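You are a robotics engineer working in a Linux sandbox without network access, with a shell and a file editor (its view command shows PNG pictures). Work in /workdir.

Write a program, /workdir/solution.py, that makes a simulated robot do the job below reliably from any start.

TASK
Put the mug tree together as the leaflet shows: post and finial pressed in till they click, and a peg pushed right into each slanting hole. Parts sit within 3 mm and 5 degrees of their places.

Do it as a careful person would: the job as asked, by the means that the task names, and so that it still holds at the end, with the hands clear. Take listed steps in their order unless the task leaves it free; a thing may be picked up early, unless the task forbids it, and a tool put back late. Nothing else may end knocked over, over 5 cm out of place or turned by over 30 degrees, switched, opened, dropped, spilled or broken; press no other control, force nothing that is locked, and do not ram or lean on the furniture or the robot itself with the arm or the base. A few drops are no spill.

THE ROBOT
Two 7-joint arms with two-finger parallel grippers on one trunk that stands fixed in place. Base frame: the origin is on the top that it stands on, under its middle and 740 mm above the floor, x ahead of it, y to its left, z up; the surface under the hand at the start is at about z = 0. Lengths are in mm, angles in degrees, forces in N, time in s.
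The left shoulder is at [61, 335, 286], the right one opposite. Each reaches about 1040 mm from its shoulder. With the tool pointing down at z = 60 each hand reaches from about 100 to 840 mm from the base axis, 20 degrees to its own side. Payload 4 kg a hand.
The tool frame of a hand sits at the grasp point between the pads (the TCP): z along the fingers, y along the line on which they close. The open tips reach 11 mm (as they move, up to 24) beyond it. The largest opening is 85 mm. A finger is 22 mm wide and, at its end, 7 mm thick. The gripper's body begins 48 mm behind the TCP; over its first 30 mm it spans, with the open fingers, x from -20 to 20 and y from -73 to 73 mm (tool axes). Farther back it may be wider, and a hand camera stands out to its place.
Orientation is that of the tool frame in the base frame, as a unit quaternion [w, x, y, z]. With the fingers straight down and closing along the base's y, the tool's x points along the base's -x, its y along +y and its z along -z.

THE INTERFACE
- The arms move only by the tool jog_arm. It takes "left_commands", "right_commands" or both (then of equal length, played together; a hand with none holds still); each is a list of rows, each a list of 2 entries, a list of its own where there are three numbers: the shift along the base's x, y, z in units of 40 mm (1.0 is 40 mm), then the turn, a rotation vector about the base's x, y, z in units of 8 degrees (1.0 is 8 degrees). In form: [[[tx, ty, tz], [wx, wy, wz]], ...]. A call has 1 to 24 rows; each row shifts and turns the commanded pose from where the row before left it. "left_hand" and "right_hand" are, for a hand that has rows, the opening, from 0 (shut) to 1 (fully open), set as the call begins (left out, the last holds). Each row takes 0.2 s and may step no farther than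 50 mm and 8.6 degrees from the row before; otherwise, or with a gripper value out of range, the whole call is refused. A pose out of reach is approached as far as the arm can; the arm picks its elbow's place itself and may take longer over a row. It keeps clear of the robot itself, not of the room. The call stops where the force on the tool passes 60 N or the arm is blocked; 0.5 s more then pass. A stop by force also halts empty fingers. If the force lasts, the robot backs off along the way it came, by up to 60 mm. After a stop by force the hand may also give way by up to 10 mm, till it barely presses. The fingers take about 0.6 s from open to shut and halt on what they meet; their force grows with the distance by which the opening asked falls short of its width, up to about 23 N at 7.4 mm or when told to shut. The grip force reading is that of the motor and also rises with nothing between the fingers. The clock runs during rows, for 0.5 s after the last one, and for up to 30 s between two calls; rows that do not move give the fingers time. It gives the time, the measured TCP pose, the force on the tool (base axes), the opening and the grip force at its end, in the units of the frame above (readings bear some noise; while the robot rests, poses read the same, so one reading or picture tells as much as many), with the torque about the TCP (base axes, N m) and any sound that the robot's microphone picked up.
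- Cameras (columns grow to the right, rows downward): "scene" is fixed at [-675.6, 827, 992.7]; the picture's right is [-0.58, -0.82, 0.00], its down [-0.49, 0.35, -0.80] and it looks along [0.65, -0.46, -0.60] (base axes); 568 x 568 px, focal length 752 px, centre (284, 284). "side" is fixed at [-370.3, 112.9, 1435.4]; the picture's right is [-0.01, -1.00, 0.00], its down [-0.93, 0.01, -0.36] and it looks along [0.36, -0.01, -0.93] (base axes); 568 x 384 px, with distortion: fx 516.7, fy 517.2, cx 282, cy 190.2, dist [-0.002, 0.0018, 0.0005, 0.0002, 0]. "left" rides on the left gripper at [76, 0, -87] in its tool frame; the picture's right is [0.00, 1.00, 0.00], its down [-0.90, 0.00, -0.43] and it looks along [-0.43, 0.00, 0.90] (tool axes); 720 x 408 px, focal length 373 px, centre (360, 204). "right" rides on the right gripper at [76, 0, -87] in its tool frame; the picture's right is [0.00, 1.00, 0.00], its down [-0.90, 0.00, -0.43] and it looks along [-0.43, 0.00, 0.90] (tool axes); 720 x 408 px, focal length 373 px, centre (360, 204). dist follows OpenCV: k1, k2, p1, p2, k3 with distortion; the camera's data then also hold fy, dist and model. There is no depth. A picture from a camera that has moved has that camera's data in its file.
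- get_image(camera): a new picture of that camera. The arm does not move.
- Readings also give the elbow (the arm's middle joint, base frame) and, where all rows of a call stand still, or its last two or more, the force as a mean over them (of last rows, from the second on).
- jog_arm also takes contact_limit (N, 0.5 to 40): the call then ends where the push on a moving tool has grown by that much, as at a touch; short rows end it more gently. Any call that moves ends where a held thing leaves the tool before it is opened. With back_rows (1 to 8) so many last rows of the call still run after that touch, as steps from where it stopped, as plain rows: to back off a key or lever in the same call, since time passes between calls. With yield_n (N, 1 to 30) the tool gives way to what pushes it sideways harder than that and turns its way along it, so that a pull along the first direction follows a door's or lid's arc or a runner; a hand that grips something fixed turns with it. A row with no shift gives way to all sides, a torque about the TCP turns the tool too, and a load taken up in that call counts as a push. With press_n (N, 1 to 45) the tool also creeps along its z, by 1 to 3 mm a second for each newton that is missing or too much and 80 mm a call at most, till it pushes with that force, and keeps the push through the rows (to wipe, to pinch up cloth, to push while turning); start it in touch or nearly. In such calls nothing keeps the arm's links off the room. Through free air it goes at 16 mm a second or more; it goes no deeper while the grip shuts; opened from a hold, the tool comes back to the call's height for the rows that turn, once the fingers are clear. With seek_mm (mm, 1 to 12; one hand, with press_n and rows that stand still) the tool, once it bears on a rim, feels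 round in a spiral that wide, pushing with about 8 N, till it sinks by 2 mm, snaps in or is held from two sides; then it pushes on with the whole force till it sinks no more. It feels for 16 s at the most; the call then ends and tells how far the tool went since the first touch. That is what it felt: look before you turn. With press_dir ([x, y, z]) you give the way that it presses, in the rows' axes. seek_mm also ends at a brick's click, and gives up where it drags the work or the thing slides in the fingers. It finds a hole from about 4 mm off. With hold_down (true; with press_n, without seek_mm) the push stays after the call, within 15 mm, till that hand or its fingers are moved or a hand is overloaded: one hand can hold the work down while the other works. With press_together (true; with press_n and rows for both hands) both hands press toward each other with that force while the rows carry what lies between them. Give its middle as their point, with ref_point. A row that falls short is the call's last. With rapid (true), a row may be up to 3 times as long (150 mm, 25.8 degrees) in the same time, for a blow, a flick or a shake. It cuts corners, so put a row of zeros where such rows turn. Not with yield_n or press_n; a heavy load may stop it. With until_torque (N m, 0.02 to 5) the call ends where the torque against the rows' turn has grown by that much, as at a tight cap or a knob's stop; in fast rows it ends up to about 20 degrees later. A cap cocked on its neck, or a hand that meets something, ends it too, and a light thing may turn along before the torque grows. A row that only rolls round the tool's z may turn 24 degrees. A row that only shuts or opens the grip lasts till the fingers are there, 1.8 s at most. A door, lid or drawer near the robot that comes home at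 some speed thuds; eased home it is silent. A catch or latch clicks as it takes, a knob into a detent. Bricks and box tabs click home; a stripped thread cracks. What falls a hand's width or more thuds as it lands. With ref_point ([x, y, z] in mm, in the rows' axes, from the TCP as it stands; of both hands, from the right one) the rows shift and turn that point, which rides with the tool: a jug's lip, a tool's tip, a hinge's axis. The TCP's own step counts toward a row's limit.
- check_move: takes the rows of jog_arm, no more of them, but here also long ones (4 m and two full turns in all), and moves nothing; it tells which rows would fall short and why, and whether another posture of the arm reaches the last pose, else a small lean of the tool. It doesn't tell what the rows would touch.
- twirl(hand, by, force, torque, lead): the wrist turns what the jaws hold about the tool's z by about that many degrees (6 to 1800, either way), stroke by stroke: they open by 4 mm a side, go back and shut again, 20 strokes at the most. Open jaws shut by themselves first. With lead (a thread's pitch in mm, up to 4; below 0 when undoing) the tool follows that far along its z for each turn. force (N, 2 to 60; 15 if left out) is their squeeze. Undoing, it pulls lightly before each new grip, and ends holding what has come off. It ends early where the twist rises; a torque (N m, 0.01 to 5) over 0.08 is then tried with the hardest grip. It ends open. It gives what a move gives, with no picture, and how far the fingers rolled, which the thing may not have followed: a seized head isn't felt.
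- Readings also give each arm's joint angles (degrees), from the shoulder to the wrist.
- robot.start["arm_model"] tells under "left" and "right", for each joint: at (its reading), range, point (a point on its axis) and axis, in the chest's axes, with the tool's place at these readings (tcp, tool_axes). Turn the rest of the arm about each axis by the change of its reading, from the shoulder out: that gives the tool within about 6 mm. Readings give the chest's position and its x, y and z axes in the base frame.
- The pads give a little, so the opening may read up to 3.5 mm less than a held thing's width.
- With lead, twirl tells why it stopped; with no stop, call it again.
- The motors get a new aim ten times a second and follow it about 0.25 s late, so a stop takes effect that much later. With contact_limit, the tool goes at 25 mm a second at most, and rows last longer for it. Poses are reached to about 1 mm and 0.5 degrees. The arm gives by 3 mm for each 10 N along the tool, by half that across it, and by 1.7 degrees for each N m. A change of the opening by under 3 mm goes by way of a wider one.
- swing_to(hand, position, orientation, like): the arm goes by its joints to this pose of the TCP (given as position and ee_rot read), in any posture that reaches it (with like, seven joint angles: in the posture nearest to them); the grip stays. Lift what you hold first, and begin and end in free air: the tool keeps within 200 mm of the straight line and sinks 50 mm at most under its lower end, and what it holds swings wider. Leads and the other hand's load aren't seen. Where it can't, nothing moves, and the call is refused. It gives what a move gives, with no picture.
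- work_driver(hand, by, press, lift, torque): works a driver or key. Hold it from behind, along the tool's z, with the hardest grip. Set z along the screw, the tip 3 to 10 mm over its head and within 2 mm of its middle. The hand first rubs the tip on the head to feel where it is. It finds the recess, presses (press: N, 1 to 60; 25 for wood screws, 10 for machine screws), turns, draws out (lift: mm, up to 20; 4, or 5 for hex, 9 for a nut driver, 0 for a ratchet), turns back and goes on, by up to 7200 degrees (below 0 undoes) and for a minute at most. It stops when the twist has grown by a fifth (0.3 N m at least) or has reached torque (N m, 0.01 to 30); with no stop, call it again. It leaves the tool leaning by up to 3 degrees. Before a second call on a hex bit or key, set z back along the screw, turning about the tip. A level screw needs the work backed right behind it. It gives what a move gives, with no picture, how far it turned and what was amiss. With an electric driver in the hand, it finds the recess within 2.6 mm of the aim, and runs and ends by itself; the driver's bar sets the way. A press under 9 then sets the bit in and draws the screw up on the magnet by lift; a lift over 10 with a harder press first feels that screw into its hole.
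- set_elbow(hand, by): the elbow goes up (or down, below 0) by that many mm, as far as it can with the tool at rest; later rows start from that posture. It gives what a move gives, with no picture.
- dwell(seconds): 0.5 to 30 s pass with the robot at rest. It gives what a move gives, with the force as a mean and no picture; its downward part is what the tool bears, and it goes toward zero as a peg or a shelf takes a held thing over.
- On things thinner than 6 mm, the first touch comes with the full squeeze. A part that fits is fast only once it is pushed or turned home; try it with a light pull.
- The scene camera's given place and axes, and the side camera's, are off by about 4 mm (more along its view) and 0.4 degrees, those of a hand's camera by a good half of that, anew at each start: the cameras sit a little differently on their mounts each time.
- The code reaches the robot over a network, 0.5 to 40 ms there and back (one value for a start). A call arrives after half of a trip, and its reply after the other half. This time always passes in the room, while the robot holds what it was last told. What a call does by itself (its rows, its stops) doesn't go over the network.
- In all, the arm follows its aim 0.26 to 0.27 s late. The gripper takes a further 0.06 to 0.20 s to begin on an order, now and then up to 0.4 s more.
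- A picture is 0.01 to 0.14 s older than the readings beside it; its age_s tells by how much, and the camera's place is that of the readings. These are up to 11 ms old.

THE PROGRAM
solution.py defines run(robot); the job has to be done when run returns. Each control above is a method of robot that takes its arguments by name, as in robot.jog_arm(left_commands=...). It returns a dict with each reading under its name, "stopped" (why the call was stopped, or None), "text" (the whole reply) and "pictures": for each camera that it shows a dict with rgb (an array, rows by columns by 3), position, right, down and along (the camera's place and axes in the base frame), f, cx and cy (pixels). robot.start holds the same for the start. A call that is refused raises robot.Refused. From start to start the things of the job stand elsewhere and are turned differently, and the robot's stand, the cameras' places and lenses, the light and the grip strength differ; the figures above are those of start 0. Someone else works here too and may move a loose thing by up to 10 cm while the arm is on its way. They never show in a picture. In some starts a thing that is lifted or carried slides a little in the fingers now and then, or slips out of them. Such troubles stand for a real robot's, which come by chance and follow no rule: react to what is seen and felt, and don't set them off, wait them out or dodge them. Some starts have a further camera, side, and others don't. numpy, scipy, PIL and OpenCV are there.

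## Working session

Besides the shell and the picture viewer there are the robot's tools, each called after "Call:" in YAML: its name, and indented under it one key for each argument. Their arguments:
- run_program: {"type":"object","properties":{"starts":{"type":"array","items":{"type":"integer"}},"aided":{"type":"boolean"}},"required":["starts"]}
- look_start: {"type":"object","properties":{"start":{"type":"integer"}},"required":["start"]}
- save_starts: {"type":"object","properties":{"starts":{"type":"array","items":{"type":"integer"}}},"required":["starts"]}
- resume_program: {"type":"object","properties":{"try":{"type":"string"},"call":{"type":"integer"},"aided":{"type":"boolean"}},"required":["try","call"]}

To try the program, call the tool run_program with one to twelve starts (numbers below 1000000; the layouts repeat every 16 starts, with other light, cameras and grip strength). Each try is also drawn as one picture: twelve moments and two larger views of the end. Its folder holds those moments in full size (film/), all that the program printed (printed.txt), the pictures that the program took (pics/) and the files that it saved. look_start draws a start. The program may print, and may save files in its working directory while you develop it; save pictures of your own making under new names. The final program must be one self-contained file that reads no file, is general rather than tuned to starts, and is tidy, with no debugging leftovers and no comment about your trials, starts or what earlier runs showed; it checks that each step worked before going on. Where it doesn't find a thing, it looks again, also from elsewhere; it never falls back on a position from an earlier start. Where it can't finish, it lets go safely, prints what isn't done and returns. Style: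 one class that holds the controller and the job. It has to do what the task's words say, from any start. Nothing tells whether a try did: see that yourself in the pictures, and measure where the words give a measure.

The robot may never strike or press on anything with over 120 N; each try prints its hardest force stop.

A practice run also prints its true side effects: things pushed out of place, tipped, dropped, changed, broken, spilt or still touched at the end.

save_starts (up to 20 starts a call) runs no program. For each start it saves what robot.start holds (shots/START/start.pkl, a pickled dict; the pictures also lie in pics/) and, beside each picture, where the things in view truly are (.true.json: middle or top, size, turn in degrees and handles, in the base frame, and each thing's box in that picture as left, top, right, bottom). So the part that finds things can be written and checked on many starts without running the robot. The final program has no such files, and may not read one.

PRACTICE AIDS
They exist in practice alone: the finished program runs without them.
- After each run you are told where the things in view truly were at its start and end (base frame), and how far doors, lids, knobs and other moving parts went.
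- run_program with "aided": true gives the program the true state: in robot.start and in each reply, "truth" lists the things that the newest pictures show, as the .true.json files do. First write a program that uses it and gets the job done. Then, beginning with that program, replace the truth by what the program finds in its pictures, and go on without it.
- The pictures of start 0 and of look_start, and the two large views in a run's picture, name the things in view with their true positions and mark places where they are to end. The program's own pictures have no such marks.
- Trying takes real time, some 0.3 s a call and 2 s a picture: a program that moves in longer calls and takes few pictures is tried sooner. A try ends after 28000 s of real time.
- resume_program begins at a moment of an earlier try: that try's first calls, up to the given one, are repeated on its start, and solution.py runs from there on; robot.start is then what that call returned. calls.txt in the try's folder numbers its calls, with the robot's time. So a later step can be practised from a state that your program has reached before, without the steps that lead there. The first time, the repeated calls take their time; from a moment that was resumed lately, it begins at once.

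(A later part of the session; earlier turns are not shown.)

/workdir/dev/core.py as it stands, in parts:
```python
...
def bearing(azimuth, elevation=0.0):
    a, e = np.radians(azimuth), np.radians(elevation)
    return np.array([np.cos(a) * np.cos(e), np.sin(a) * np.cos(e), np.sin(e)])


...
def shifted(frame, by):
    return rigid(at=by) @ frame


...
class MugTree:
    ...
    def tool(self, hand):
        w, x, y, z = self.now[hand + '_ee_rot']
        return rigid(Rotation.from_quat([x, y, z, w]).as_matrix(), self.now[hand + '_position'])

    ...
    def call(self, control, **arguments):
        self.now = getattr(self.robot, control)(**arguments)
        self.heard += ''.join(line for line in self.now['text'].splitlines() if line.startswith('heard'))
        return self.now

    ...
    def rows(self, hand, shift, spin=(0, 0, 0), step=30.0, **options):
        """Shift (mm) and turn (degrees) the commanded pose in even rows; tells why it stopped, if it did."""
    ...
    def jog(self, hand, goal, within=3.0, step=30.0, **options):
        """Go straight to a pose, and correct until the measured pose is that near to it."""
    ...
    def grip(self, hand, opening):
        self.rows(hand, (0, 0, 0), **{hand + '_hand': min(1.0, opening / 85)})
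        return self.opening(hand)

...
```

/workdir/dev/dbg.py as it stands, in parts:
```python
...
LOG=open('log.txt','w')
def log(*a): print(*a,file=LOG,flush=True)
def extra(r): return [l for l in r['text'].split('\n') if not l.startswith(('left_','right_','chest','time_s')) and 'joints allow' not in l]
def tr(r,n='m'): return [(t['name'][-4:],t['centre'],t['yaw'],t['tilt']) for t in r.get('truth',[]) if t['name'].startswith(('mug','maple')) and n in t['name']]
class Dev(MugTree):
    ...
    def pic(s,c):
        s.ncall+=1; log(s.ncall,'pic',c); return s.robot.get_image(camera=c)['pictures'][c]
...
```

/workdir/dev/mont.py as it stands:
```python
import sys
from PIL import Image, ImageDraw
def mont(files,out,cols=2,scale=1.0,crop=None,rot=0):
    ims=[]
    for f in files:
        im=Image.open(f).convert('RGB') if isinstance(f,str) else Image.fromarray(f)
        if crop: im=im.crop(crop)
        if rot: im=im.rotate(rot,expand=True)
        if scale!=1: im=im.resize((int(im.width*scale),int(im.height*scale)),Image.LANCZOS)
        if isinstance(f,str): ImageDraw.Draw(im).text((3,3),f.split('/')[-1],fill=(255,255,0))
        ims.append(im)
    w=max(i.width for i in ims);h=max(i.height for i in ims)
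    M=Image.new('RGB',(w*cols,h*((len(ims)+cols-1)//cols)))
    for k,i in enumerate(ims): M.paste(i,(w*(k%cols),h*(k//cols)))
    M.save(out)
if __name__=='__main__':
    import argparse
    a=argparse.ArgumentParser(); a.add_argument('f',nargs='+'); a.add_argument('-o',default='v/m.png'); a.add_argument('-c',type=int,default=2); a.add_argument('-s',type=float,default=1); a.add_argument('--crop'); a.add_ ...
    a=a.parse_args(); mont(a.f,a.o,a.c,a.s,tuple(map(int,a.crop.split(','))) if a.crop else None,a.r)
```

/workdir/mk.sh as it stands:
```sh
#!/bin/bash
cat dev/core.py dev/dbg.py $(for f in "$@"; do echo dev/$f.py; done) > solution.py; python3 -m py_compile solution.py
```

```bash
cd /workdir && cut -c1-130 runs/011_start0/log.txt | head -70; tail -1 runs/011_start0/log.txt; tail -2 runs/011_start0/calls.txt; python3 dev/mont.py $(ls runs/011_start0/pics/*.png | grep -v 000_ | sed -n '1p;3,7p;9,12p') -c 3 -s 0.85; ls runs/011_start0/pics/*.png | xargs -n1 basename | tr '\n' ' '
```

```text
1 swing_to right {} t=26.0 [275.7, -107.1, 342.0] F [0.2, 0.9, -0.3] o 85.2 q [-12, 11, -66, 95, 6, 85, 126] dq [ 0.64 -0.3   0.75
2 swing_to right {} t=29.9 [300.4, -250.0, 400.0] F [0.0, 0.3, -0.2] o 85.2 q [-83, 18, -122, 96, 15, 94, 141] dq [ 7.38  2.71  2.
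{'peg1': array([  3., 221.,   0.,   8.]), 'peg2': array([ 11., 167.,   0.,   8.]), 'peg3': array([ 57., 229.,   0.,   8.]), 'peg4'
3 jog_arm left {'left_hand': 0.4} t=31.2 [478.3, 505.3, 283.5] F [0.5, 0.3, -0.1] o 33.5 q [10, 26, 51, 86, -20, 78, -138]  
options 20 8 0.9274196269765084
4 swing_to left {} t=34.8 [230.9, 260.7, 249.1] F [0.0, 0.1, -0.1] o 33.5 q [32, 19, 35, 113, -14, 92, -92] dq [-0.87 -0.25 -1.42 
5 swing_to left {} t=39.7 [143.0, 164.4, 127.7] F [0.2, -0.1, -0.1] o 33.5 q [51, 25, -2, 125, -7, 60, -8] dq [-1.58  0.12 -1.88 -
6 pic left
7 jog_arm left {} t=41.5 [120.0, 184.9, 76.5] F [0.2, 0.4, 0.1] o 33.5 q [53, 31, -1, 133, -9, 46, -6]  
8 jog_arm left {} t=42.3 [120.2, 183.9, 76.2] F [0.4, 0.9, 0.1] o 33.5 q [53, 31, -1, 133, -9, 46, -6]  
9 pic left
10 jog_arm left {'left_hand': 0.0} t=43.4 [120.1, 183.9, 76.2] F [0.2, 0.1, 0.0] o 14.6 q [53, 31, -1, 133, -9, 46, -6]  
11 pic left
12 jog_arm left {} t=45.6 [120.7, 183.5, 105.5] F [-0.1, -0.1, -1.0] o 14.6 q [53, 26, -1, 131, -8, 52, -7]  
13 jog_arm left {} t=46.7 [118.6, 185.3, 166.1] F [0.0, -0.2, 0.9] o 14.6 q [53, 16, -1, 128, -7, 65, -9]  
14 pic left
[(' peg', [3.0, 221.0, 45.0], -81.0, 0), (' peg', [11.0, 167.0, 45.0], -81.0, 0), (' peg', [57.0, 229.0, 45.0], -81.0, 0), (' peg'
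15 swing_to left {} t=51.9 [128.9, 173.5, 229.1] F [-0.4, 0.0, -0.3] o 14.6 q [-9, 15, -26, 130, -24, 74, 74] dq [ 1.2   0.14  1.4
16 swing_to left {} t=56.7 [269.9, 130.4, 379.6] F [-0.1, -0.6, -0.5] o 14.6 q [-66, 31, -52, 142, -64, 75, 154] dq [ 0.78 -0.32  
17 swing_to right {} t=59.6 [199.7, -151.8, 380.5] F [0.9, 0.4, -0.4] o 85.2 q [-42, 20, -90, 97, -6, 97, 100] dq [ 0.48  0.54 -0.
18 swing_to right {} t=63.5 [310.5, 32.3, 424.7] F [-0.5, 0.5, 0.0] o 85.2 q [-2, 35, -42, 78, -40, 93, 37] dq [-0.04  0.    0.04 
view 22
19 dwell right {'seconds': 0.5} t=64.5 [310.4, 32.1, 424.7] F [0.7, -0.4, -0.1] o 85.2 q [-2, 35, -42, 78, -40, 93, 37]  
20 pic right
[(' peg', [3.0, 221.0, 45.0], -81.0, 0), (' peg', [11.0, 167.0, 45.0], -81.0, 0), (' peg', [57.0, 229.0, 45.0], -81.0, 0), (' peg'
21 pic left
22 swing_to left {} t=67.7 [260.2, 200.1, 379.9] F [-0.6, 0.0, -0.6] o 14.6 q [-117, 20, -100, 124, -38, 80, 117] dq [ 3.18  3.57 
23 jog_arm right {'right_hand': 0.65} t=68.8 [310.4, 32.1, 424.6] F [-0.2, -0.4, 0.0] o 54.9 q [-2, 35, -42, 78, -40, 93, 37]  
options 1 1 0.692657281955156
24 swing_to right {} t=73.6 [201.2, 42.6, 310.7] F [-0.5, 0.2, -0.2] o 54.9 q [35, 22, -21, 88, -20, 84, -42] dq [ 0.16 -0.02  0.1
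25 swing_to right {} t=78.3 [174.9, 17.1, 304.4] F [0.5, 0.3, -0.6] o 54.9 q [69, 9, -3, 97, 0, 74, -122] dq [-2.39  0.16 -2.88 -0
26 pic right
27 jog_arm right {} t=80.3 [175.0, 16.3, 243.8] F [0.4, -0.1, 0.0] o 54.9 q [69, 12, -3, 106, 1, 63, -122]  
28 jog_arm right {'right_hand': 0.0} t=81.2 [175.0, 16.3, 243.9] F [0.9, 0.4, 0.5] o 28.8 q [69, 12, -3, 106, 1, 63, -122]  
29 pic right
options 17 13 0.7101130859708844
30 swing_to left {} t=85.4 [273.6, 156.6, 304.4] F [0.6, -0.2, -0.5] o 14.6 q [-45, 23, -50, 115, -31, 79, 110] dq [ 0.03 -0.14  0
31 swing_to left {} t=89.2 [259.8, 87.5, 204.4] F [0.0, -0.3, 0.0] o 14.6 q [25, 27, -3, 105, -23, 78, 101] dq [-1.93  0.02 -2.85 
32 jog_arm left {} t=89.9 [259.8, 87.7, 203.3] F [-0.7, -0.1, 0.5] o 14.6 q [25, 27, -3, 105, -23, 77, 101]  
33 dwell right {'seconds': 0.5} t=90.9 [175.0, 16.3, 243.9] F [0.3, -0.3, 0.3] o 28.8 q [69, 12, -3, 106, 1, 63, -122]  
34 pic left
35 pic right
[('foot', [175.0, 16.0, 11.0], 95.0, 0), (' peg', [3.0, 221.0, 45.0], -81.0, 0), (' peg', [11.0, 167.0, 45.0], -81.0, 0), (' peg',
36 jog_arm left {} t=92.1 [244.9, 76.3, 192.9] F [0.2, -0.6, -0.7] o 14.6 q [27, 27, -4, 107, -24, 74, 100]  
37 dwell right {'seconds': 0.5} t=93.2 [175.0, 16.3, 243.9] F [-0.5, -0.4, -0.1] o 28.8 q [69, 12, -3, 106, 1, 63, -122]  
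38 pic left
39 pic right
[('foot', [175.0, 16.0, 11.0], 95.0, 0), (' peg', [3.0, 221.0, 45.0], -81.0, 0), (' peg', [11.0, 167.0, 45.0], -81.0, 0), (' peg',
[('foot', [175.0, 16.0, 11.0], 95.0, 0), (' peg', [3.0, 221.0, 45.0], -81.0, 0), (' peg', [11.0, 167.0, 45.0], -81.0, 0), (' peg', [57.0, 229.0, 45.0], -81.0, 0), (' peg', [65.0, 176.0, 45.0], -81.0, 0), (' peg', [111.0, 238.0, 45.0], -81.0, 0), (' peg', [224.0, 59.0, 177.0], -162.0, 60), ('post', [175.0, 16.0, 126.0], 160.0, 0), ('nial', [0.0, -144.0, 24.0], -46.0, 0)]
55 93.2 s get_image
56 93.2 s get_image
031_left.png 034_left.png 036_left.png 040_left.png 048_right.png 049_left.png 056_right.png 060_right.png 067_left.png 068_right.png 071_left.png 072_right.png 
```

View /workdir/v/m.png

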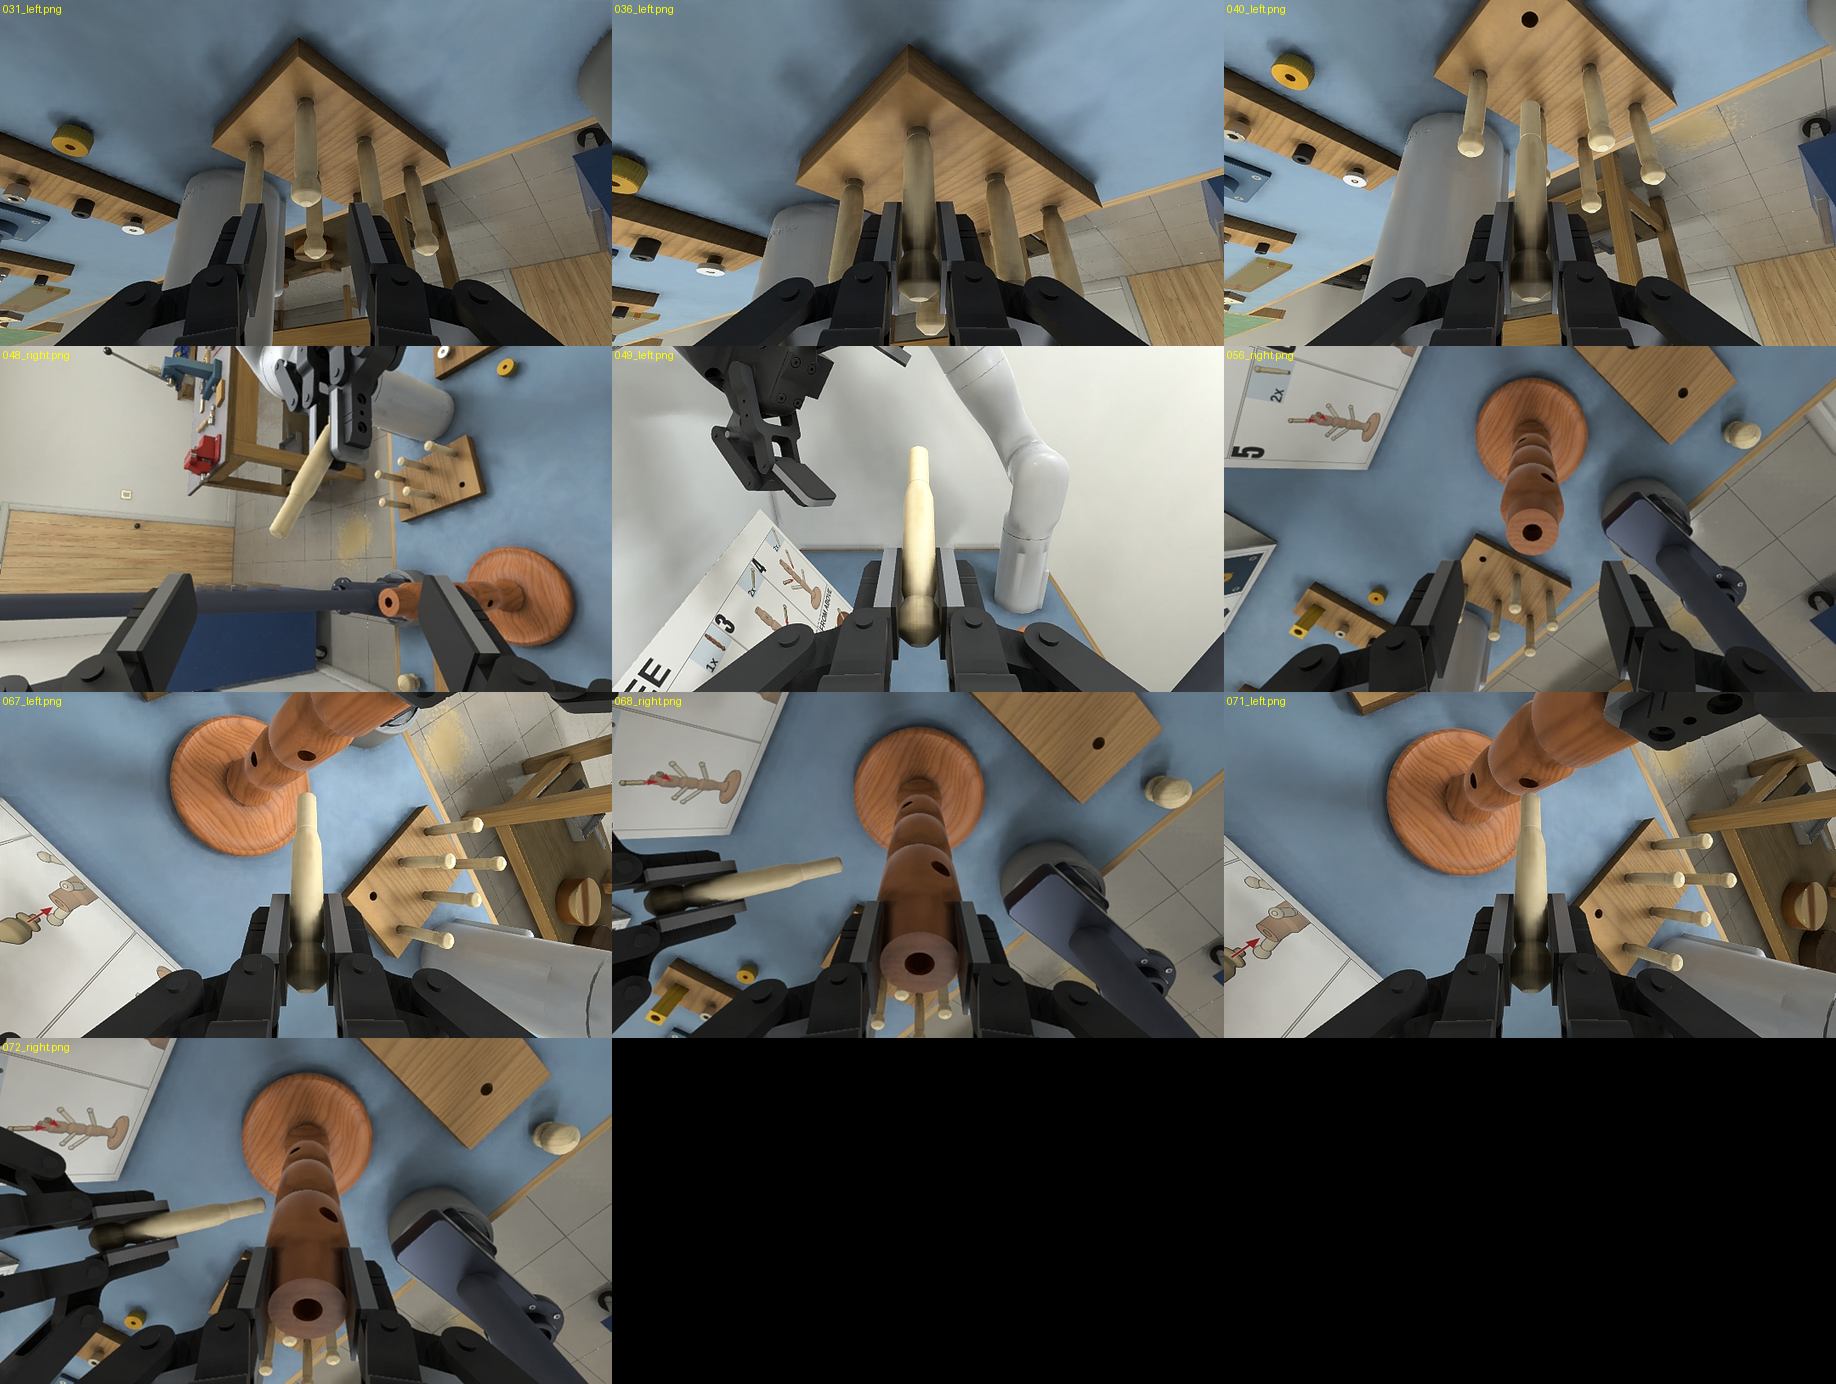

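```bash
cd /workdir && cat > dev/e4.py <<'EOF'
def run(robot):
    s=Dev.__new__(Dev); s.robot=robot; s.now=robot.start; s.heard=''
    A=40; u=bearing(A,30); w=bearing(A+90); v=np.cross(u,w); M=np.array([u,w,v])
    s.call('dwell',seconds=0.5); p0=s.tool('left')[:3,3]
    def rep():
        s.call('dwell',seconds=0.5); print('d',M@(s.tool('left')[:3,3]-p0),'F',M@s.now['left_force'],'FR',M@s.now['right_force'],s.heard,file=LOG)
    for k in range(14):
        s.rows('left',-2*u); rep()
        if s.now['left_force']@u>20: break
    s.pic('left'); s.pic('right'); log(tr(s.now))
    s.grip('left',34); s.rows('left',-40*s.tool('left')[:3,2],step=10); s.pic('left'); s.pic('right'); log(tr(s.now))
EOF
./mk.sh e4
```

```text
(no output)
```

Call:
resume_program:
  try: "011_start0"
  call: 56
  aided: true

```text
start 0: the program ran to its end; ended at 122 s after 35 calls; force stops 0; side effects: mt post is still touched; picture: runs/012_start0/film.png
truly, at the start (base frame, mm): mug tree foot middle [175.0, 17.0, 11.0], turned 95.0 degrees; maple peg middle [3.0, 221.0, 45.0], turned -81.0 degrees; maple peg middle [11.0, 167.0, 45.0], turned -81.0 degrees; maple peg middle [57.0, 229.0, 45.0], turned -81.0 degrees; maple peg middle [65.0, 176.0, 45.0], turned -81.0 degrees; maple peg middle [111.0, 238.0, 45.0], turned -81.0 degrees; maple peg middle [120.0, 184.0, 45.0], turned -81.0 degrees; mug tree post middle [232.0, -262.0, 120.0], turned 161.0 degrees; maple finial middle [0.0, -144.0, 24.0], turned -46.0 degrees; leaflet middle [447.0, 570.0, 133.0], turned -90.0 degrees; leaflet middle [427.0, -17.0, 133.0], turned -83.0 degrees; yellow pen blank middle [255.0, 420.0, 40.0], turned -90.0 degrees; end bushing middle [207.0, 420.0, 27.0],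 turned -90.0 degrees; purple pen blank middle [255.0, 720.0, 44.0], turned -90.0 degrees; right peg board middle [183.0, 420.0, 20.0], turned -90.0 degrees; black spacer middle [159.0, 420.0, 25.0], turned -90.0 degrees
truly, at the end (base frame, mm): mug tree foot middle [174.0, 16.0, 11.0], turned 95.0 degrees; maple peg middle [3.0, 221.0, 45.0], turned -81.0 degrees; maple peg middle [11.0, 167.0, 45.0], turned -81.0 degrees; maple peg middle [57.0, 229.0, 45.0], turned -81.0 degrees; maple peg middle [65.0, 176.0, 45.0], turned -81.0 degrees; maple peg middle [111.0, 238.0, 45.0], turned -81.0 degrees; maple peg middle [207.0, 44.0, 165.0], turned -165.0 degrees; mug tree post middle [174.0, 16.0, 126.0], turned 160.0 degrees; maple finial middle [0.0, -144.0, 24.0], turned -46.0 degrees; leaflet middle [427.0, -17.0, 133.0], turned -83.0 degrees; post board middle [128.0, -130.0, 9.0], turned -90.0 degrees; dowel board middle [61.0, 202.0, 9.0], turned -81.0 degrees; knurled mandrel nut middle [198.0, 345.0, 8.0], turned -90.0 degrees; yellow pen blank middle [255.0, 420.0, 40.0], turned -90.0 degrees; end bushing middle [207.0, 420.0, 27.0], turned -90.0 degrees; black spacer middle [159.0, 420.0, 25.0], turned -90.0 degrees
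```

```bash
cd /workdir && grep -E '^d |^\[|heard' runs/012_start0/log.txt | cut -c1-500; python3 dev/mont.py $(ls runs/012_start0/pics/*.png | tail -4) -c 2 -s 1
```

```text
d [-2.12 -0.52  0.07] F [ 0.06 -0.92  0.08] FR [-0.98  0.41  0.22] 
d [-2.97 -0.53  0.44] F [ 0.08 -0.01  0.42] FR [-0.47  0.16  0.5 ] 
d [-5.86 -0.67  0.38] F [-0.54 -0.32 -0.15] FR [-0.75 -0.91 -0.03] 
d [-7.61 -0.86  0.01] F [-0.33 -0.28 -0.62] FR [ 0.07  0.79 -0.16] 
d [-9.96 -0.47 -0.02] F [-0.1   0.1  -0.87] FR [-0.78 -0.19 -0.24] 
d [-12.16  -1.     0.21] F [-1.09 -0.23  0.05] FR [-0.15  0.01  1.01] 
d [-13.85  -0.92   0.26] F [ 0.43 -0.3  -0.59] FR [ 0.13 -0.1  -0.65] 
d [-15.58  -0.04  -0.01] F [ 0.58 -0.03  0.01] FR [ 0.38 -0.31  1.17] 
d [-17.4   -0.27   0.34] F [-0.09  0.06 -1.56] FR [0.21 0.35 0.57] 
d [-19.45  -0.97  -0.2 ] F [ 0.15  0.51 -0.08] FR [-0.37  0.86  0.79] 
d [-21.84  -0.31   0.02] F [-1.56  0.52  0.09] FR [-0.1  -0.29  0.06] 
d [-22.91  -0.62   0.53] F [ 0.02  0.33 -1.05] FR [ 0.26  0.25 -0.5 ] 
d [-24.73  -0.96   0.3 ] F [ 2.62 -0.75  0.57] FR [-1.14 -0.06  1.  ] 
d [-25.77  -0.7    0.67] F [ 3.99 -0.63  0.12] FR [-2.8   0.09  1.27] 
[('foot', [174.0, 16.0, 11.0], 95.0, 0), (' peg', [3.0, 221.0, 45.0], -81.0, 0), (' peg', [11.0, 167.0, 45.0], -81.0, 0), (' peg', [57.0, 229.0, 45.0], -81.0, 0), (' peg', [65.0, 176.0, 45.0], -81.0, 0), (' peg', [111.0, 238.0, 45.0], -81.0, 0), (' peg', [207.0, 44.0, 165.0], -163.0, 60), ('post', [174.0, 16.0, 126.0], 160.0, 0), ('nial', [0.0, -144.0, 24.0], -46.0, 0)]
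[('foot', [174.0, 16.0, 11.0], 95.0, 0), (' peg', [3.0, 221.0, 45.0], -81.0, 0), (' peg', [11.0, 167.0, 45.0], -81.0, 0), (' peg', [57.0, 229.0, 45.0], -81.0, 0), (' peg', [65.0, 176.0, 45.0], -81.0, 0), (' peg', [111.0, 238.0, 45.0], -81.0, 0), (' peg', [207.0, 44.0, 165.0], -165.0, 59), ('post', [174.0, 16.0, 126.0], 160.0, 0), ('nial', [0.0, -144.0, 24.0], -46.0, 0)]
```

View /workdir/v/m.png

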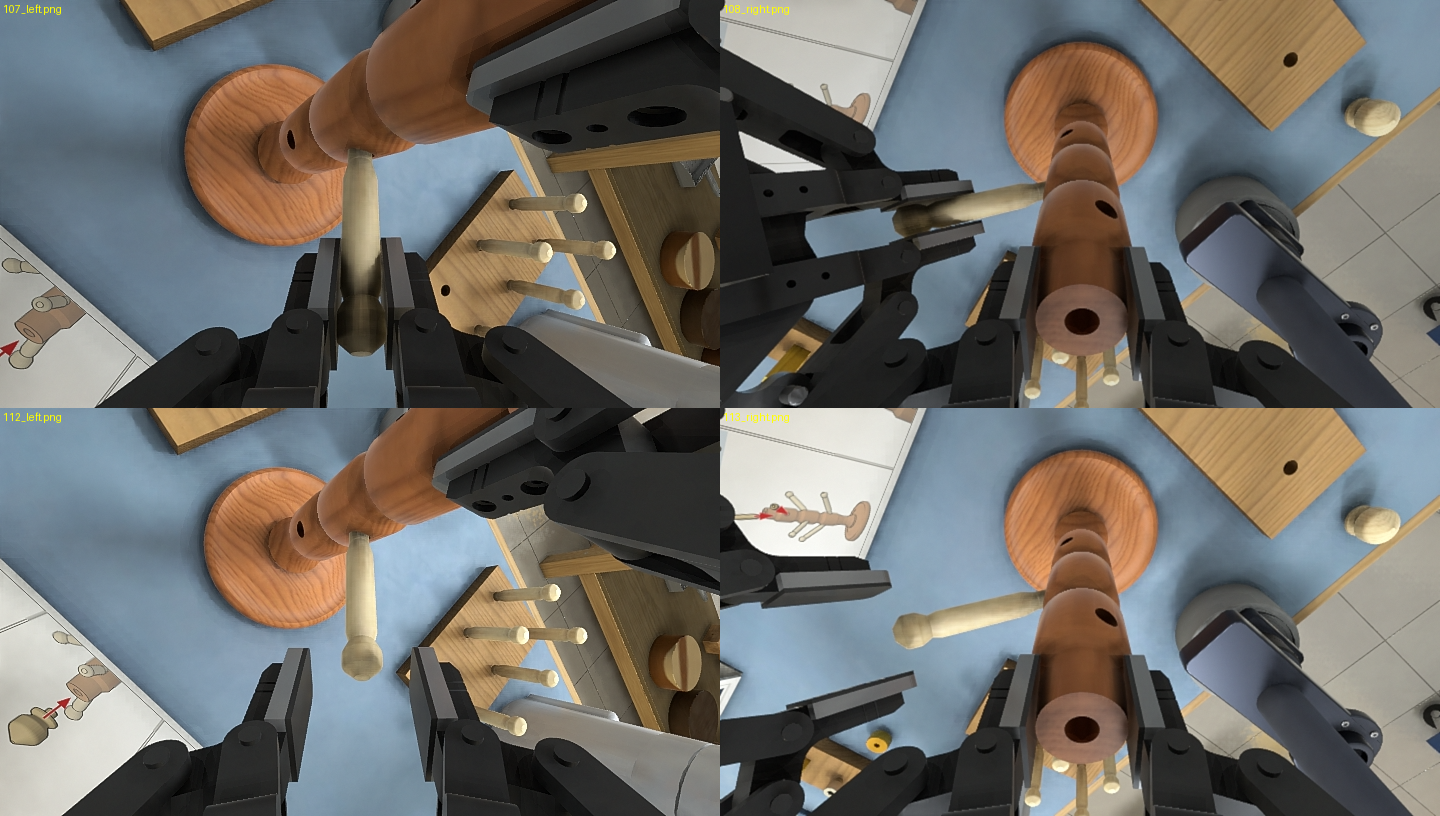

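```bash
cd /workdir && cat > dev/e4.py <<'EOF'
def run(robot):
    s=Dev.__new__(Dev); s.robot=robot; s.now=robot.start; s.heard=''
    A=40; u=bearing(A,30); w=bearing(A+90); v=np.cross(u,w); M=np.array([u,w,v])
    s.call('dwell',seconds=0.5); T0=s.tool('left'); p0=T0[:3,3]
    def rep(n=''):
        s.call('dwell',seconds=0.5); print('d',n,M@(s.tool('left')[:3,3]-p0),'F',M@s.now['left_force'],'FR',s.now['right_force'],s.heard,s.now['left_opening'],file=LOG)
    def peg():
        s.pic('right'); r=s.call('dwell',seconds=0.5); log([x for x in tr(r) if x[1][2]>100])
    s.rows('right',(0,0,-3)); rep('hold')
    for off in ((0,0),(1,0),(-1,0),(0,1),(0,-1),(2,0),(-2,0),(0,2),(0,-2),(3,0),(0,3),(0,-3),(-3,0)):
        s.jog('left',shifted(T0,off[0]*w+off[1]*v),0.6); rep(f'start {off}')
        s.rows('left',-27*u,step=2,contact_limit=3); rep('   end')
        if off==(0,0):
            for k in range(6): s.rows('left',-1.5*u); rep('    more')
            peg()
        s.rows('left',u*((p0-s.tool('left')[:3,3])@u),step=4); peg()
EOF
./mk.sh e4
```

```text
(no output)
```

Call:
resume_program:
  try: "011_start0"
  call: 56
  aided: true

```text
start 0: the program ran to its end; ended at 222 s after 127 calls; force stops 0; side effects: mt post is still touched; mt peg5 is still touched; picture: runs/013_start0/film.png
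truly, at the start (base frame, mm): mug tree foot middle [175.0, 17.0, 11.0], turned 95.0 degrees; maple peg middle [3.0, 221.0, 45.0], turned -81.0 degrees; maple peg middle [11.0, 167.0, 45.0], turned -81.0 degrees; maple peg middle [57.0, 229.0, 45.0], turned -81.0 degrees; maple peg middle [65.0, 176.0, 45.0], turned -81.0 degrees; maple peg middle [111.0, 238.0, 45.0], turned -81.0 degrees; maple peg middle [120.0, 184.0, 45.0], turned -81.0 degrees; mug tree post middle [232.0, -262.0, 120.0], turned 161.0 degrees; maple finial middle [0.0, -144.0, 24.0], turned -46.0 degrees; leaflet middle [447.0, 570.0, 133.0], turned -90.0 degrees; leaflet middle [427.0, -17.0, 133.0], turned -83.0 degrees; yellow pen blank middle [255.0, 420.0, 40.0], turned -90.0 degrees; end bushing middle [207.0, 420.0, 27.0], turned -90.0 degrees; purple pen blank middle [255.0, 720.0, 44.0], turned -90.0 degrees; right peg board middle [183.0, 420.0, 20.0], turned -90.0 degrees; black spacer middle [159.0, 420.0, 25.0], turned -90.0 degrees
truly, at the end (base frame, mm): mug tree foot middle [173.0, 15.0, 11.0], turned 95.0 degrees; maple peg middle [3.0, 221.0, 45.0], turned -81.0 degrees; maple peg middle [11.0, 167.0, 45.0], turned -81.0 degrees; maple peg middle [57.0, 229.0, 45.0], turned -81.0 degrees; maple peg middle [65.0, 176.0, 45.0], turned -81.0 degrees; maple peg middle [111.0, 238.0, 45.0], turned -81.0 degrees; maple peg middle [226.0, 56.0, 176.0], turned -166.0 degrees; mug tree post middle [173.0, 15.0, 126.0], turned 160.0 degrees; maple finial middle [0.0, -144.0, 24.0], turned -46.0 degrees; leaflet middle [427.0, -17.0, 133.0], turned -83.0 degrees; post board middle [128.0, -130.0, 9.0], turned -90.0 degrees; dowel board middle [61.0, 202.0, 9.0], turned -81.0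 degrees; knurled mandrel nut middle [198.0, 345.0, 8.0], turned -90.0 degrees; yellow pen blank middle [255.0, 420.0, 40.0], turned -90.0 degrees; end bushing middle [207.0, 420.0, 27.0], turned -90.0 degrees; black spacer middle [159.0, 420.0, 25.0], turned -90.0 degrees
```

```bash
cd /workdir && grep -E '^d |^\[|heard' runs/013_start0/log.txt | cut -c1-200; grep contact_limit runs/013_start0/log.txt | head -3 | cut -c1-500
```

```text
d hold [0. 0. 0.] F [-0.35  1.09  0.43] FR [-1.0, -1.6, 7.0]  15.0
d start (0, 0) [0. 0. 0.] F [ 0.39 -0.15  0.93] FR [-0.9, -1.4, 6.2]  15.0
d    end [-12.54  -0.58  -0.38] F [ 0.02 -0.65  0.34] FR [-0.1, -0.1, -0.5]  15.0
d     more [-12.98  -0.92   0.22] F [ 1.09  0.44 -0.17] FR [-0.6, -0.5, -0.7]  15.0
d     more [-15.33  -0.61   0.31] F [-0.52 -0.5  -0.85] FR [0.6, -0.6, -0.2]  14.7
d     more [-16.84  -0.77  -0.21] F [-0.35  0.41 -0.26] FR [0.0, 0.1, 0.3]  14.7
d     more [-18.34  -0.91   0.31] F [-0.69 -0.32 -0.41] FR [-0.7, -0.6, 1.0]  14.7
d     more [-19.88  -0.24   0.16] F [-0.    1.38  0.81] FR [0.2, -0.1, -0.6]  14.7
d     more [-20.51  -0.5    0.3 ] F [-0.57 -0.11 -0.02] FR [0.2, -0.3, -0.2]  14.7
[(' peg', [211.0, 47.0, 167.0], -163.0, 60), ('post', [175.0, 16.0, 126.0], 160.0, 0)]
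[(' peg', [224.0, 58.0, 177.0], -163.0, 60), ('post', [175.0, 16.0, 126.0], 160.0, 0)]
d start (1, 0) [ 0.35  0.88 -0.09] F [-0.17  0.06 -0.13] FR [-1.2, -1.0, 0.5]  14.7
d    end [-10.23   1.37  -0.44] F [ 0.07 -1.94 -1.08] FR [-0.9, 0.0, 0.7]  14.7
[(' peg', [224.0, 59.0, 177.0], -163.0, 60), ('post', [174.0, 16.0, 126.0], 160.0, 0)]
d start (-1, 0) [-0.12 -1.09  0.3 ] F [-0.58 -0.07  0.68] FR [-0.6, -0.1, -0.3]  14.7
d    end [-12.49  -0.87  -0.06] F [ 0.37  0.04 -0.21] FR [-0.5, -1.0, 0.3]  14.7
[(' peg', [225.0, 58.0, 177.0], -164.0, 59), ('post', [174.0, 16.0, 126.0], 160.0, 0)]
d start (0, 1) [-0.15 -0.81  0.32] F [ 0.16  0.37 -0.09] FR [0.0, -0.3, 0.7]  14.7
d    end [-12.89  -0.49   0.17] F [ 0.35  0.1  -0.09] FR [-0.7, 0.4, 0.5]  14.7
[(' peg', [224.0, 58.0, 177.0], -164.0, 60), ('post', [174.0, 16.0, 126.0], 160.0, 0)]
d start (0, -1) [-0.25 -0.29 -0.2 ] F [-0.57 -0.11 -0.02] FR [-0.3, 0.0, 0.6]  14.7
d    end [-13.36  -0.19   0.67] F [-0.88  0.4  -0.88] FR [-1.1, -0.5, -0.1]  14.7
[(' peg', [224.0, 59.0, 178.0], -165.0, 60), ('post', [174.0, 16.0, 126.0], 160.0, 0)]
d start (2, 0) [0.62 2.6  0.11] F [ 0.33 -0.03 -0.42] FR [-0.9, 0.5, 0.9]  14.7
d    end [-24.71   1.46   0.18] F [-1.28  0.09  0.51] FR [0.4, -0.2, -0.2]  14.7
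[(' peg', [223.0, 60.0, 178.0], -165.0, 60), ('post', [175.0, 16.0, 126.0], 160.0, 0)]
d start (-2, 0) [-0.15 -1.59  0.32] F [-0.47 -0.52 -0.19] FR [0.2, 1.1, 1.2]  14.7
d    end [-9.58 -1.3   0.22] F [-0.65 -0.41 -1.47] FR [-1.0, -1.1, 0.6]  14.7
[(' peg', [226.0, 56.0, 177.0], -165.0, 60), ('post', [173.0, 15.0, 126.0], 160.0, 0)]
d start (0, 2) [ 0.38 -0.04  1.51] F [-0.67 -0.21  0.5 ] FR [0.0, 0.5, 0.5]  14.7
d    end [-26.68   0.44   2.13] F [0.64 0.54 0.21] FR [-0.9, -0.8, -0.2]  14.7
[(' peg', [223.0, 58.0, 178.0], -166.0, 59), ('post', [174.0, 15.0, 126.0], 160.0, 0)]
d start (0, -2) [ 0.35  0.41 -2.16] F [-0.07 -0.1  -1.  ] FR [-0.8, 0.1, 0.1]  14.7
d    end [-13.6    0.75  -1.85] F [ 0.61 -1.42 -0.47] FR [0.3, -0.9, 0.3]  14.7
[(' peg', [224.0, 59.0, 175.0], -166.0, 60), ('post', [174.0, 15.0, 126.0], 160.0, 0)]
d start (3, 0) [ 0.24  2.51 -0.14] F [ 0.05  0.29 -0.14] FR [0.0, -0.5, 0.1]  14.7
d    end [-11.4    2.84  -0.23] F [-0.4  -0.81 -0.12] FR [-1.5, 0.2, 0.0]  14.7
[(' peg', [223.0, 61.0, 176.0], -166.0, 59), ('post', [173.0, 15.0, 126.0], 160.0, 0)]
d start (0, 3) [-0.12  0.75  3.76] F [ 0.04  0.73 -0.37] FR [-0.8, -0.6, 0.3]  14.7
d    end [-26.86   0.44   3.38] F [ 1.06 -0.52 -0.96] FR [-1.9, -0.7, 0.3]  14.7
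[(' peg', [223.0, 58.0, 179.0], -166.0, 58), ('post', [173.0, 15.0, 126.0], 160.0, 0)]
d start (0, -3) [-0.4  -0.11 -3.12] F [0.74 0.83 0.15] FR [-1.2, 0.2, 0.3]  14.7
d    end [-13.47  -1.13  -2.38] F [ 0.19 -0.27  0.  ] FR [-0.8, 0.4, 0.4]  14.7
[(' peg', [226.0, 59.0, 174.0], -166.0, 59), ('post', [173.0, 15.0, 126.0], 160.0, 0)]
d start (-3, 0) [-0.24 -2.92 -0.21] F [-0.51 -1.04  0.07] FR [-1.8, 0.0, 0.4]  14.7
d    end [-11.41  -3.04  -0.57] F [-0.04 -0.85 -0.21] FR [-0.8, -0.5, 0.4]  14.7
[(' peg', [226.0, 56.0, 176.0], -166.0, 58), ('post', [173.0, 15.0, 126.0], 160.0, 0)]
6 jog_arm left {'contact_limit': 3} t=100.2 [236.9, 68.7, 186.4] F [0.3, 0.0, 0.0] o 15.0 q [28, 27, -4, 108, -25, 72, 99]  ["stopped in row 9 (left hand): the force on the tool changed by as much as was asked; the commanded pose now lies on the row's line, as far along as the tool got"]
27 jog_arm left {'contact_limit': 3} t=119.3 [237.8, 71.3, 187.5] F [-0.2, -0.6, 0.0] o 14.7 q [27, 27, -4, 108, -25, 72, 99]  ["stopped in row 8 (left hand): the force on the tool changed by as much as was asked; the commanded pose now lies on the row's line, as far along as the tool got"]
34 jog_arm left {'contact_limit': 3} t=126.4 [237.1, 68.6, 186.6] F [0.0, 0.3, 0.2] o 14.7 q [28, 27, -5, 108, -25, 72, 99]  ["stopped in row 8 (left hand): the force on the tool changed by as much as was asked; the commanded pose now lies on the row's line, as far along as the tool got"]
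```

```bash
cd /workdir && cat > dev/e4.py <<'EOF'
def run(robot):
    s=Dev.__new__(Dev); s.robot=robot; s.now=robot.start; s.heard=''
    A=40; u=bearing(A,30); w=bearing(A+90); v=np.cross(u,w); M=np.array([u,w,v])
    s.call('dwell',seconds=0.5); T0=s.tool('left'); p0=T0[:3,3]
    def rep(n=''):
        s.call('dwell',seconds=0.5); print('d',n,M@(s.tool('left')[:3,3]-p0),'F',M@s.now['left_force'],'FR',s.now['right_force'],s.now['right_position'],s.heard,s.now['left_opening'],file=LOG)
    def peg():
        s.pic('right'); r=s.call('dwell',seconds=0.5); log([x for x in tr(r) if x[1][2]>100])
    still=[[[0,0,0],[0,0,0]]]
    s.call('jog_arm',right_commands=still*5,press_n=12,hold_down=True); rep('hold')
    for off,mode in (((0,0),0),((2.5,0),0),((-2.5,0),0),((0,-2.5),0),((0,2.5),0),((4,0),1),((0,-4),1),((-3,3),1)):
        s.jog('left',shifted(T0,off[0]*w+off[1]*v),0.8); rep(f'start {off}')
        if mode==0:
            s.rows('left',-29*u,step=2,contact_limit=6); rep('   end')
        else:
            s.call('jog_arm',left_commands=still*2,press_n=10,press_dir=(-u).tolist(),seek_mm=5); log('d',extra(s.now),s.now['time_s']); rep('   end')
        if off==(0,0):
            for k in range(5): s.rows('left',-2*u); rep('    more')
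        peg()
        s.rows('left',u*((p0-s.tool('left')[:3,3])@u),step=4); peg()
EOF
./mk.sh e4
```

```text
(no output)
```

Call:
resume_program:
  try: "011_start0"
  call: 56
  aided: true

```text
start 0: the program ran to its end; ended at 215 s after 95 calls; force stops 0; side effects: mt post is still touched; mt peg5 is still touched; picture: runs/014_start0/film.png
truly, at the start (base frame, mm): mug tree foot middle [175.0, 17.0, 11.0], turned 95.0 degrees; maple peg middle [3.0, 221.0, 45.0], turned -81.0 degrees; maple peg middle [11.0, 167.0, 45.0], turned -81.0 degrees; maple peg middle [57.0, 229.0, 45.0], turned -81.0 degrees; maple peg middle [65.0, 176.0, 45.0], turned -81.0 degrees; maple peg middle [111.0, 238.0, 45.0], turned -81.0 degrees; maple peg middle [120.0, 184.0, 45.0], turned -81.0 degrees; mug tree post middle [232.0, -262.0, 120.0], turned 161.0 degrees; maple finial middle [0.0, -144.0, 24.0], turned -46.0 degrees; leaflet middle [447.0, 570.0, 133.0], turned -90.0 degrees; leaflet middle [427.0, -17.0, 133.0], turned -83.0 degrees; yellow pen blank middle [255.0, 420.0, 40.0], turned -90.0 degrees; end bushing middle [207.0, 420.0, 27.0], turned -90.0 degrees; purple pen blank middle [255.0, 720.0, 44.0], turned -90.0 degrees; right peg board middle [183.0, 420.0, 20.0], turned -90.0 degrees; black spacer middle [159.0, 420.0, 25.0], turned -90.0 degrees
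truly, at the end (base frame, mm): mug tree foot middle [174.0, 18.0, 11.0], turned 96.0 degrees; maple peg middle [3.0, 221.0, 45.0], turned -81.0 degrees; maple peg middle [11.0, 167.0, 45.0], turned -81.0 degrees; maple peg middle [57.0, 229.0, 45.0], turned -81.0 degrees; maple peg middle [65.0, 176.0, 45.0], turned -81.0 degrees; maple peg middle [111.0, 238.0, 45.0], turned -81.0 degrees; maple peg middle [231.0, 74.0, 176.0], turned -161.0 degrees; mug tree post middle [174.0, 18.0, 126.0], turned 160.0 degrees; maple finial middle [0.0, -144.0, 24.0], turned -46.0 degrees; leaflet middle [427.0, -17.0, 133.0], turned -83.0 degrees; post board middle [128.0, -130.0, 9.0], turned -90.0 degrees; dowel board middle [61.0, 202.0, 9.0], turned -81.0 degrees; knurled mandrel nut middle [198.0, 345.0, 8.0], turned -90.0 degrees; yellow pen blank middle [255.0, 420.0, 40.0], turned -90.0 degrees; end bushing middle [207.0, 420.0, 27.0], turned -90.0 degrees; black spacer middle [159.0, 420.0, 25.0], turned -90.0 degrees
```

```bash
cd /workdir && grep -E '^d |^\[|heard|hold_down' runs/014_start0/log.txt | cut -c1-400
```

```text
2 jog_arm right {'press_n': 12, 'hold_down': True} t=95.9 [175.1, 15.9, 243.9] F [-2.2, -2.5, 11.6] o 28.9 q [68, 12, -4, 106, 1, 63, -123]  
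d hold [0. 0. 0.] F [0.06 0.56 0.2 ] FR [-1.0, -3.5, 12.8] [175.1, 15.9, 243.9]  15.0
d start (0, 0) [0. 0. 0.] F [-0.43  0.13 -0.44] FR [-1.5, -3.1, 12.7] [175.1, 16.0, 243.9]  15.0
d    end [-13.61  -0.68   0.01] F [-0.18 -0.28 -0.36] FR [-2.1, -3.8, 13.0] [175.1, 16.1, 243.9]  14.4
d     more [-14.97  -0.84  -0.25] F [ 0.64  0.13 -0.14] FR [-0.4, -3.5, 12.8] [175.1, 16.1, 243.8]  14.4
d     more [-17.46  -0.61   0.03] F [-0.79  0.14  0.22] FR [-1.6, -3.1, 12.6] [175.1, 16.2, 243.8]  14.4
d     more [-18.74  -0.91  -0.38] F [ 0.27 -0.18 -0.27] FR [-2.6, -2.3, 11.5] [175.2, 16.2, 243.8]  14.4
d     more [-21.61  -0.71  -0.22] F [ 0.63 -0.22 -0.36] FR [-1.6, -3.3, 12.9] [175.2, 16.2, 243.8]  14.4
d     more [-22.88  -0.65  -0.42] F [ 1.56 -0.93 -0.44] FR [-0.9, -2.8, 12.6] [175.2, 16.2, 243.8]  14.4
[(' peg', [210.0, 46.0, 166.0], -163.0, 60), ('post', [175.0, 17.0, 126.0], 160.0, 0)]
[(' peg', [224.0, 58.0, 177.0], -164.0, 60), ('post', [175.0, 17.0, 126.0], 160.0, 0)]
d start (2.5, 0) [-0.24  2.42 -0.56] F [ 0.97 -0.27 -0.21] FR [-0.4, -2.9, 12.3] [175.1, 16.3, 243.9]  14.4
d    end [-11.94   2.11  -0.73] F [ 0.94 -1.63 -0.08] FR [-1.5, -2.8, 12.6] [175.0, 16.4, 243.9]  14.4
[(' peg', [216.0, 53.0, 170.0], -164.0, 60), ('post', [175.0, 17.0, 126.0], 160.0, 0)]
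[(' peg', [223.0, 60.0, 176.0], -164.0, 60), ('post', [175.0, 17.0, 126.0], 160.0, 0)]
d start (-2.5, 0) [-0.19 -2.73  0.34] F [ 0.01  0.45 -0.47] FR [-0.9, -2.3, 11.9] [175.1, 16.4, 243.9]  14.4
d    end [-7.77 -2.52  0.44] F [ 0.44  0.74 -1.52] FR [-0.7, -2.5, 12.4] [175.1, 16.4, 243.9]  14.4
[(' peg', [221.0, 52.0, 173.0], -164.0, 59), ('post', [175.0, 17.0, 126.0], 160.0, 0)]
[(' peg', [226.0, 56.0, 177.0], -164.0, 59), ('post', [175.0, 17.0, 126.0], 160.0, 0)]
d start (0, -2.5) [-0.47 -0.   -2.38] F [ 0.07  0.01 -0.16] FR [-0.8, -2.1, 12.6] [175.2, 16.5, 243.9]  14.4
d    end [-12.15  -0.23  -2.91] F [ 0.72  1.21 -0.53] FR [-0.2, -2.9, 11.9] [175.1, 16.5, 243.9]  14.4
[(' peg', [218.0, 53.0, 168.0], -165.0, 59), ('post', [175.0, 17.0, 126.0], 160.0, 0)]
[(' peg', [226.0, 60.0, 174.0], -165.0, 59), ('post', [175.0, 17.0, 126.0], 160.0, 0)]
d start (0, 2.5) [-0.09  0.16  2.71] F [ 0.04  0.22 -0.03] FR [-0.7, -2.2, 12.6] [175.2, 16.6, 243.8]  14.4
d    end [-25.4    0.03   2.43] F [ 0.22 -0.96 -0.36] FR [-0.4, -1.7, 12.8] [175.1, 16.6, 243.8]  14.4
[(' peg', [207.0, 45.0, 166.0], -164.0, 58), ('post', [175.0, 17.0, 126.0], 160.0, 0)]
[(' peg', [223.0, 58.0, 179.0], -165.0, 58), ('post', [175.0, 17.0, 126.0], 160.0, 0)]
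d start (4, 0) [-0.64  3.92  0.14] F [ 0.37  0.33 -0.44] FR [-2.4, -2.9, 12.7] [175.2, 16.6, 243.8]  14.4
d ['the left tool went since the first touch: [-6.2, 0.5, -0.9]'] 175.8
d    end [-15.62   6.56  -0.22] F [ 7.9  -8.07 -3.06] FR [-4.4, -0.8, 12.4] [173.6, 17.3, 243.8]  14.8
[(' peg', [214.0, 58.0, 168.0], -159.0, 56), ('post', [173.0, 18.0, 126.0], 160.0, 0)]
[(' peg', [216.0, 68.0, 175.0], -161.0, 57), ('post', [174.0, 18.0, 126.0], 160.0, 0)]
d start (0, -4) [ 0.34  0.26 -3.77] F [ 0.22  0.41 -0.82] FR [-3.7, -1.3, 12.5] [174.1, 17.2, 243.8]  14.5
d ['the left tool went since the first touch: [-13.9, -14.8, -9.4]', 'stopped in row 2 (left hand): it sank and bears again, or is held from two sides; the commanded pose is now the measured one'] 189.2
d    end [-39.32  -2.8   -2.59] F [0.33 0.36 0.5 ] FR [-3.6, -1.9, 12.4] [174.1, 17.2, 243.8]  14.5
[(' peg', [206.0, 48.0, 148.0], -161.0, 41), ('post', [174.0, 18.0, 126.0], 160.0, 0)]
[(' peg', [232.0, 69.0, 167.0], -161.0, 41), ('post', [174.0, 18.0, 126.0], 160.0, 0)]
d start (-3, 3) [ 0.08 -3.09  2.72] F [-0.02  0.68 -0.91] FR [-2.2, -0.6, 11.9] [174.2, 17.3, 243.6]  14.5
d ['the left tool went since the first touch: [-7.9, -5.7, 1.7]', 'stopped in row 2 (left hand): it sank and bears again, or is held from two sides; the commanded pose is now the measured one'] 208.2
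d    end [-52.1   -3.15   9.29] F [ 0.04 -0.05 -0.37] FR [-2.7, -0.7, 12.7] [174.2, 17.3, 243.6]  14.5
[(' peg', [195.0, 44.0, 150.0], -161.0, 35), ('post', [174.0, 18.0, 126.0], 160.0, 0)]
[(' peg', [231.0, 74.0, 176.0], -161.0, 35), ('post', [174.0, 18.0, 126.0], 160.0, 0)]
```

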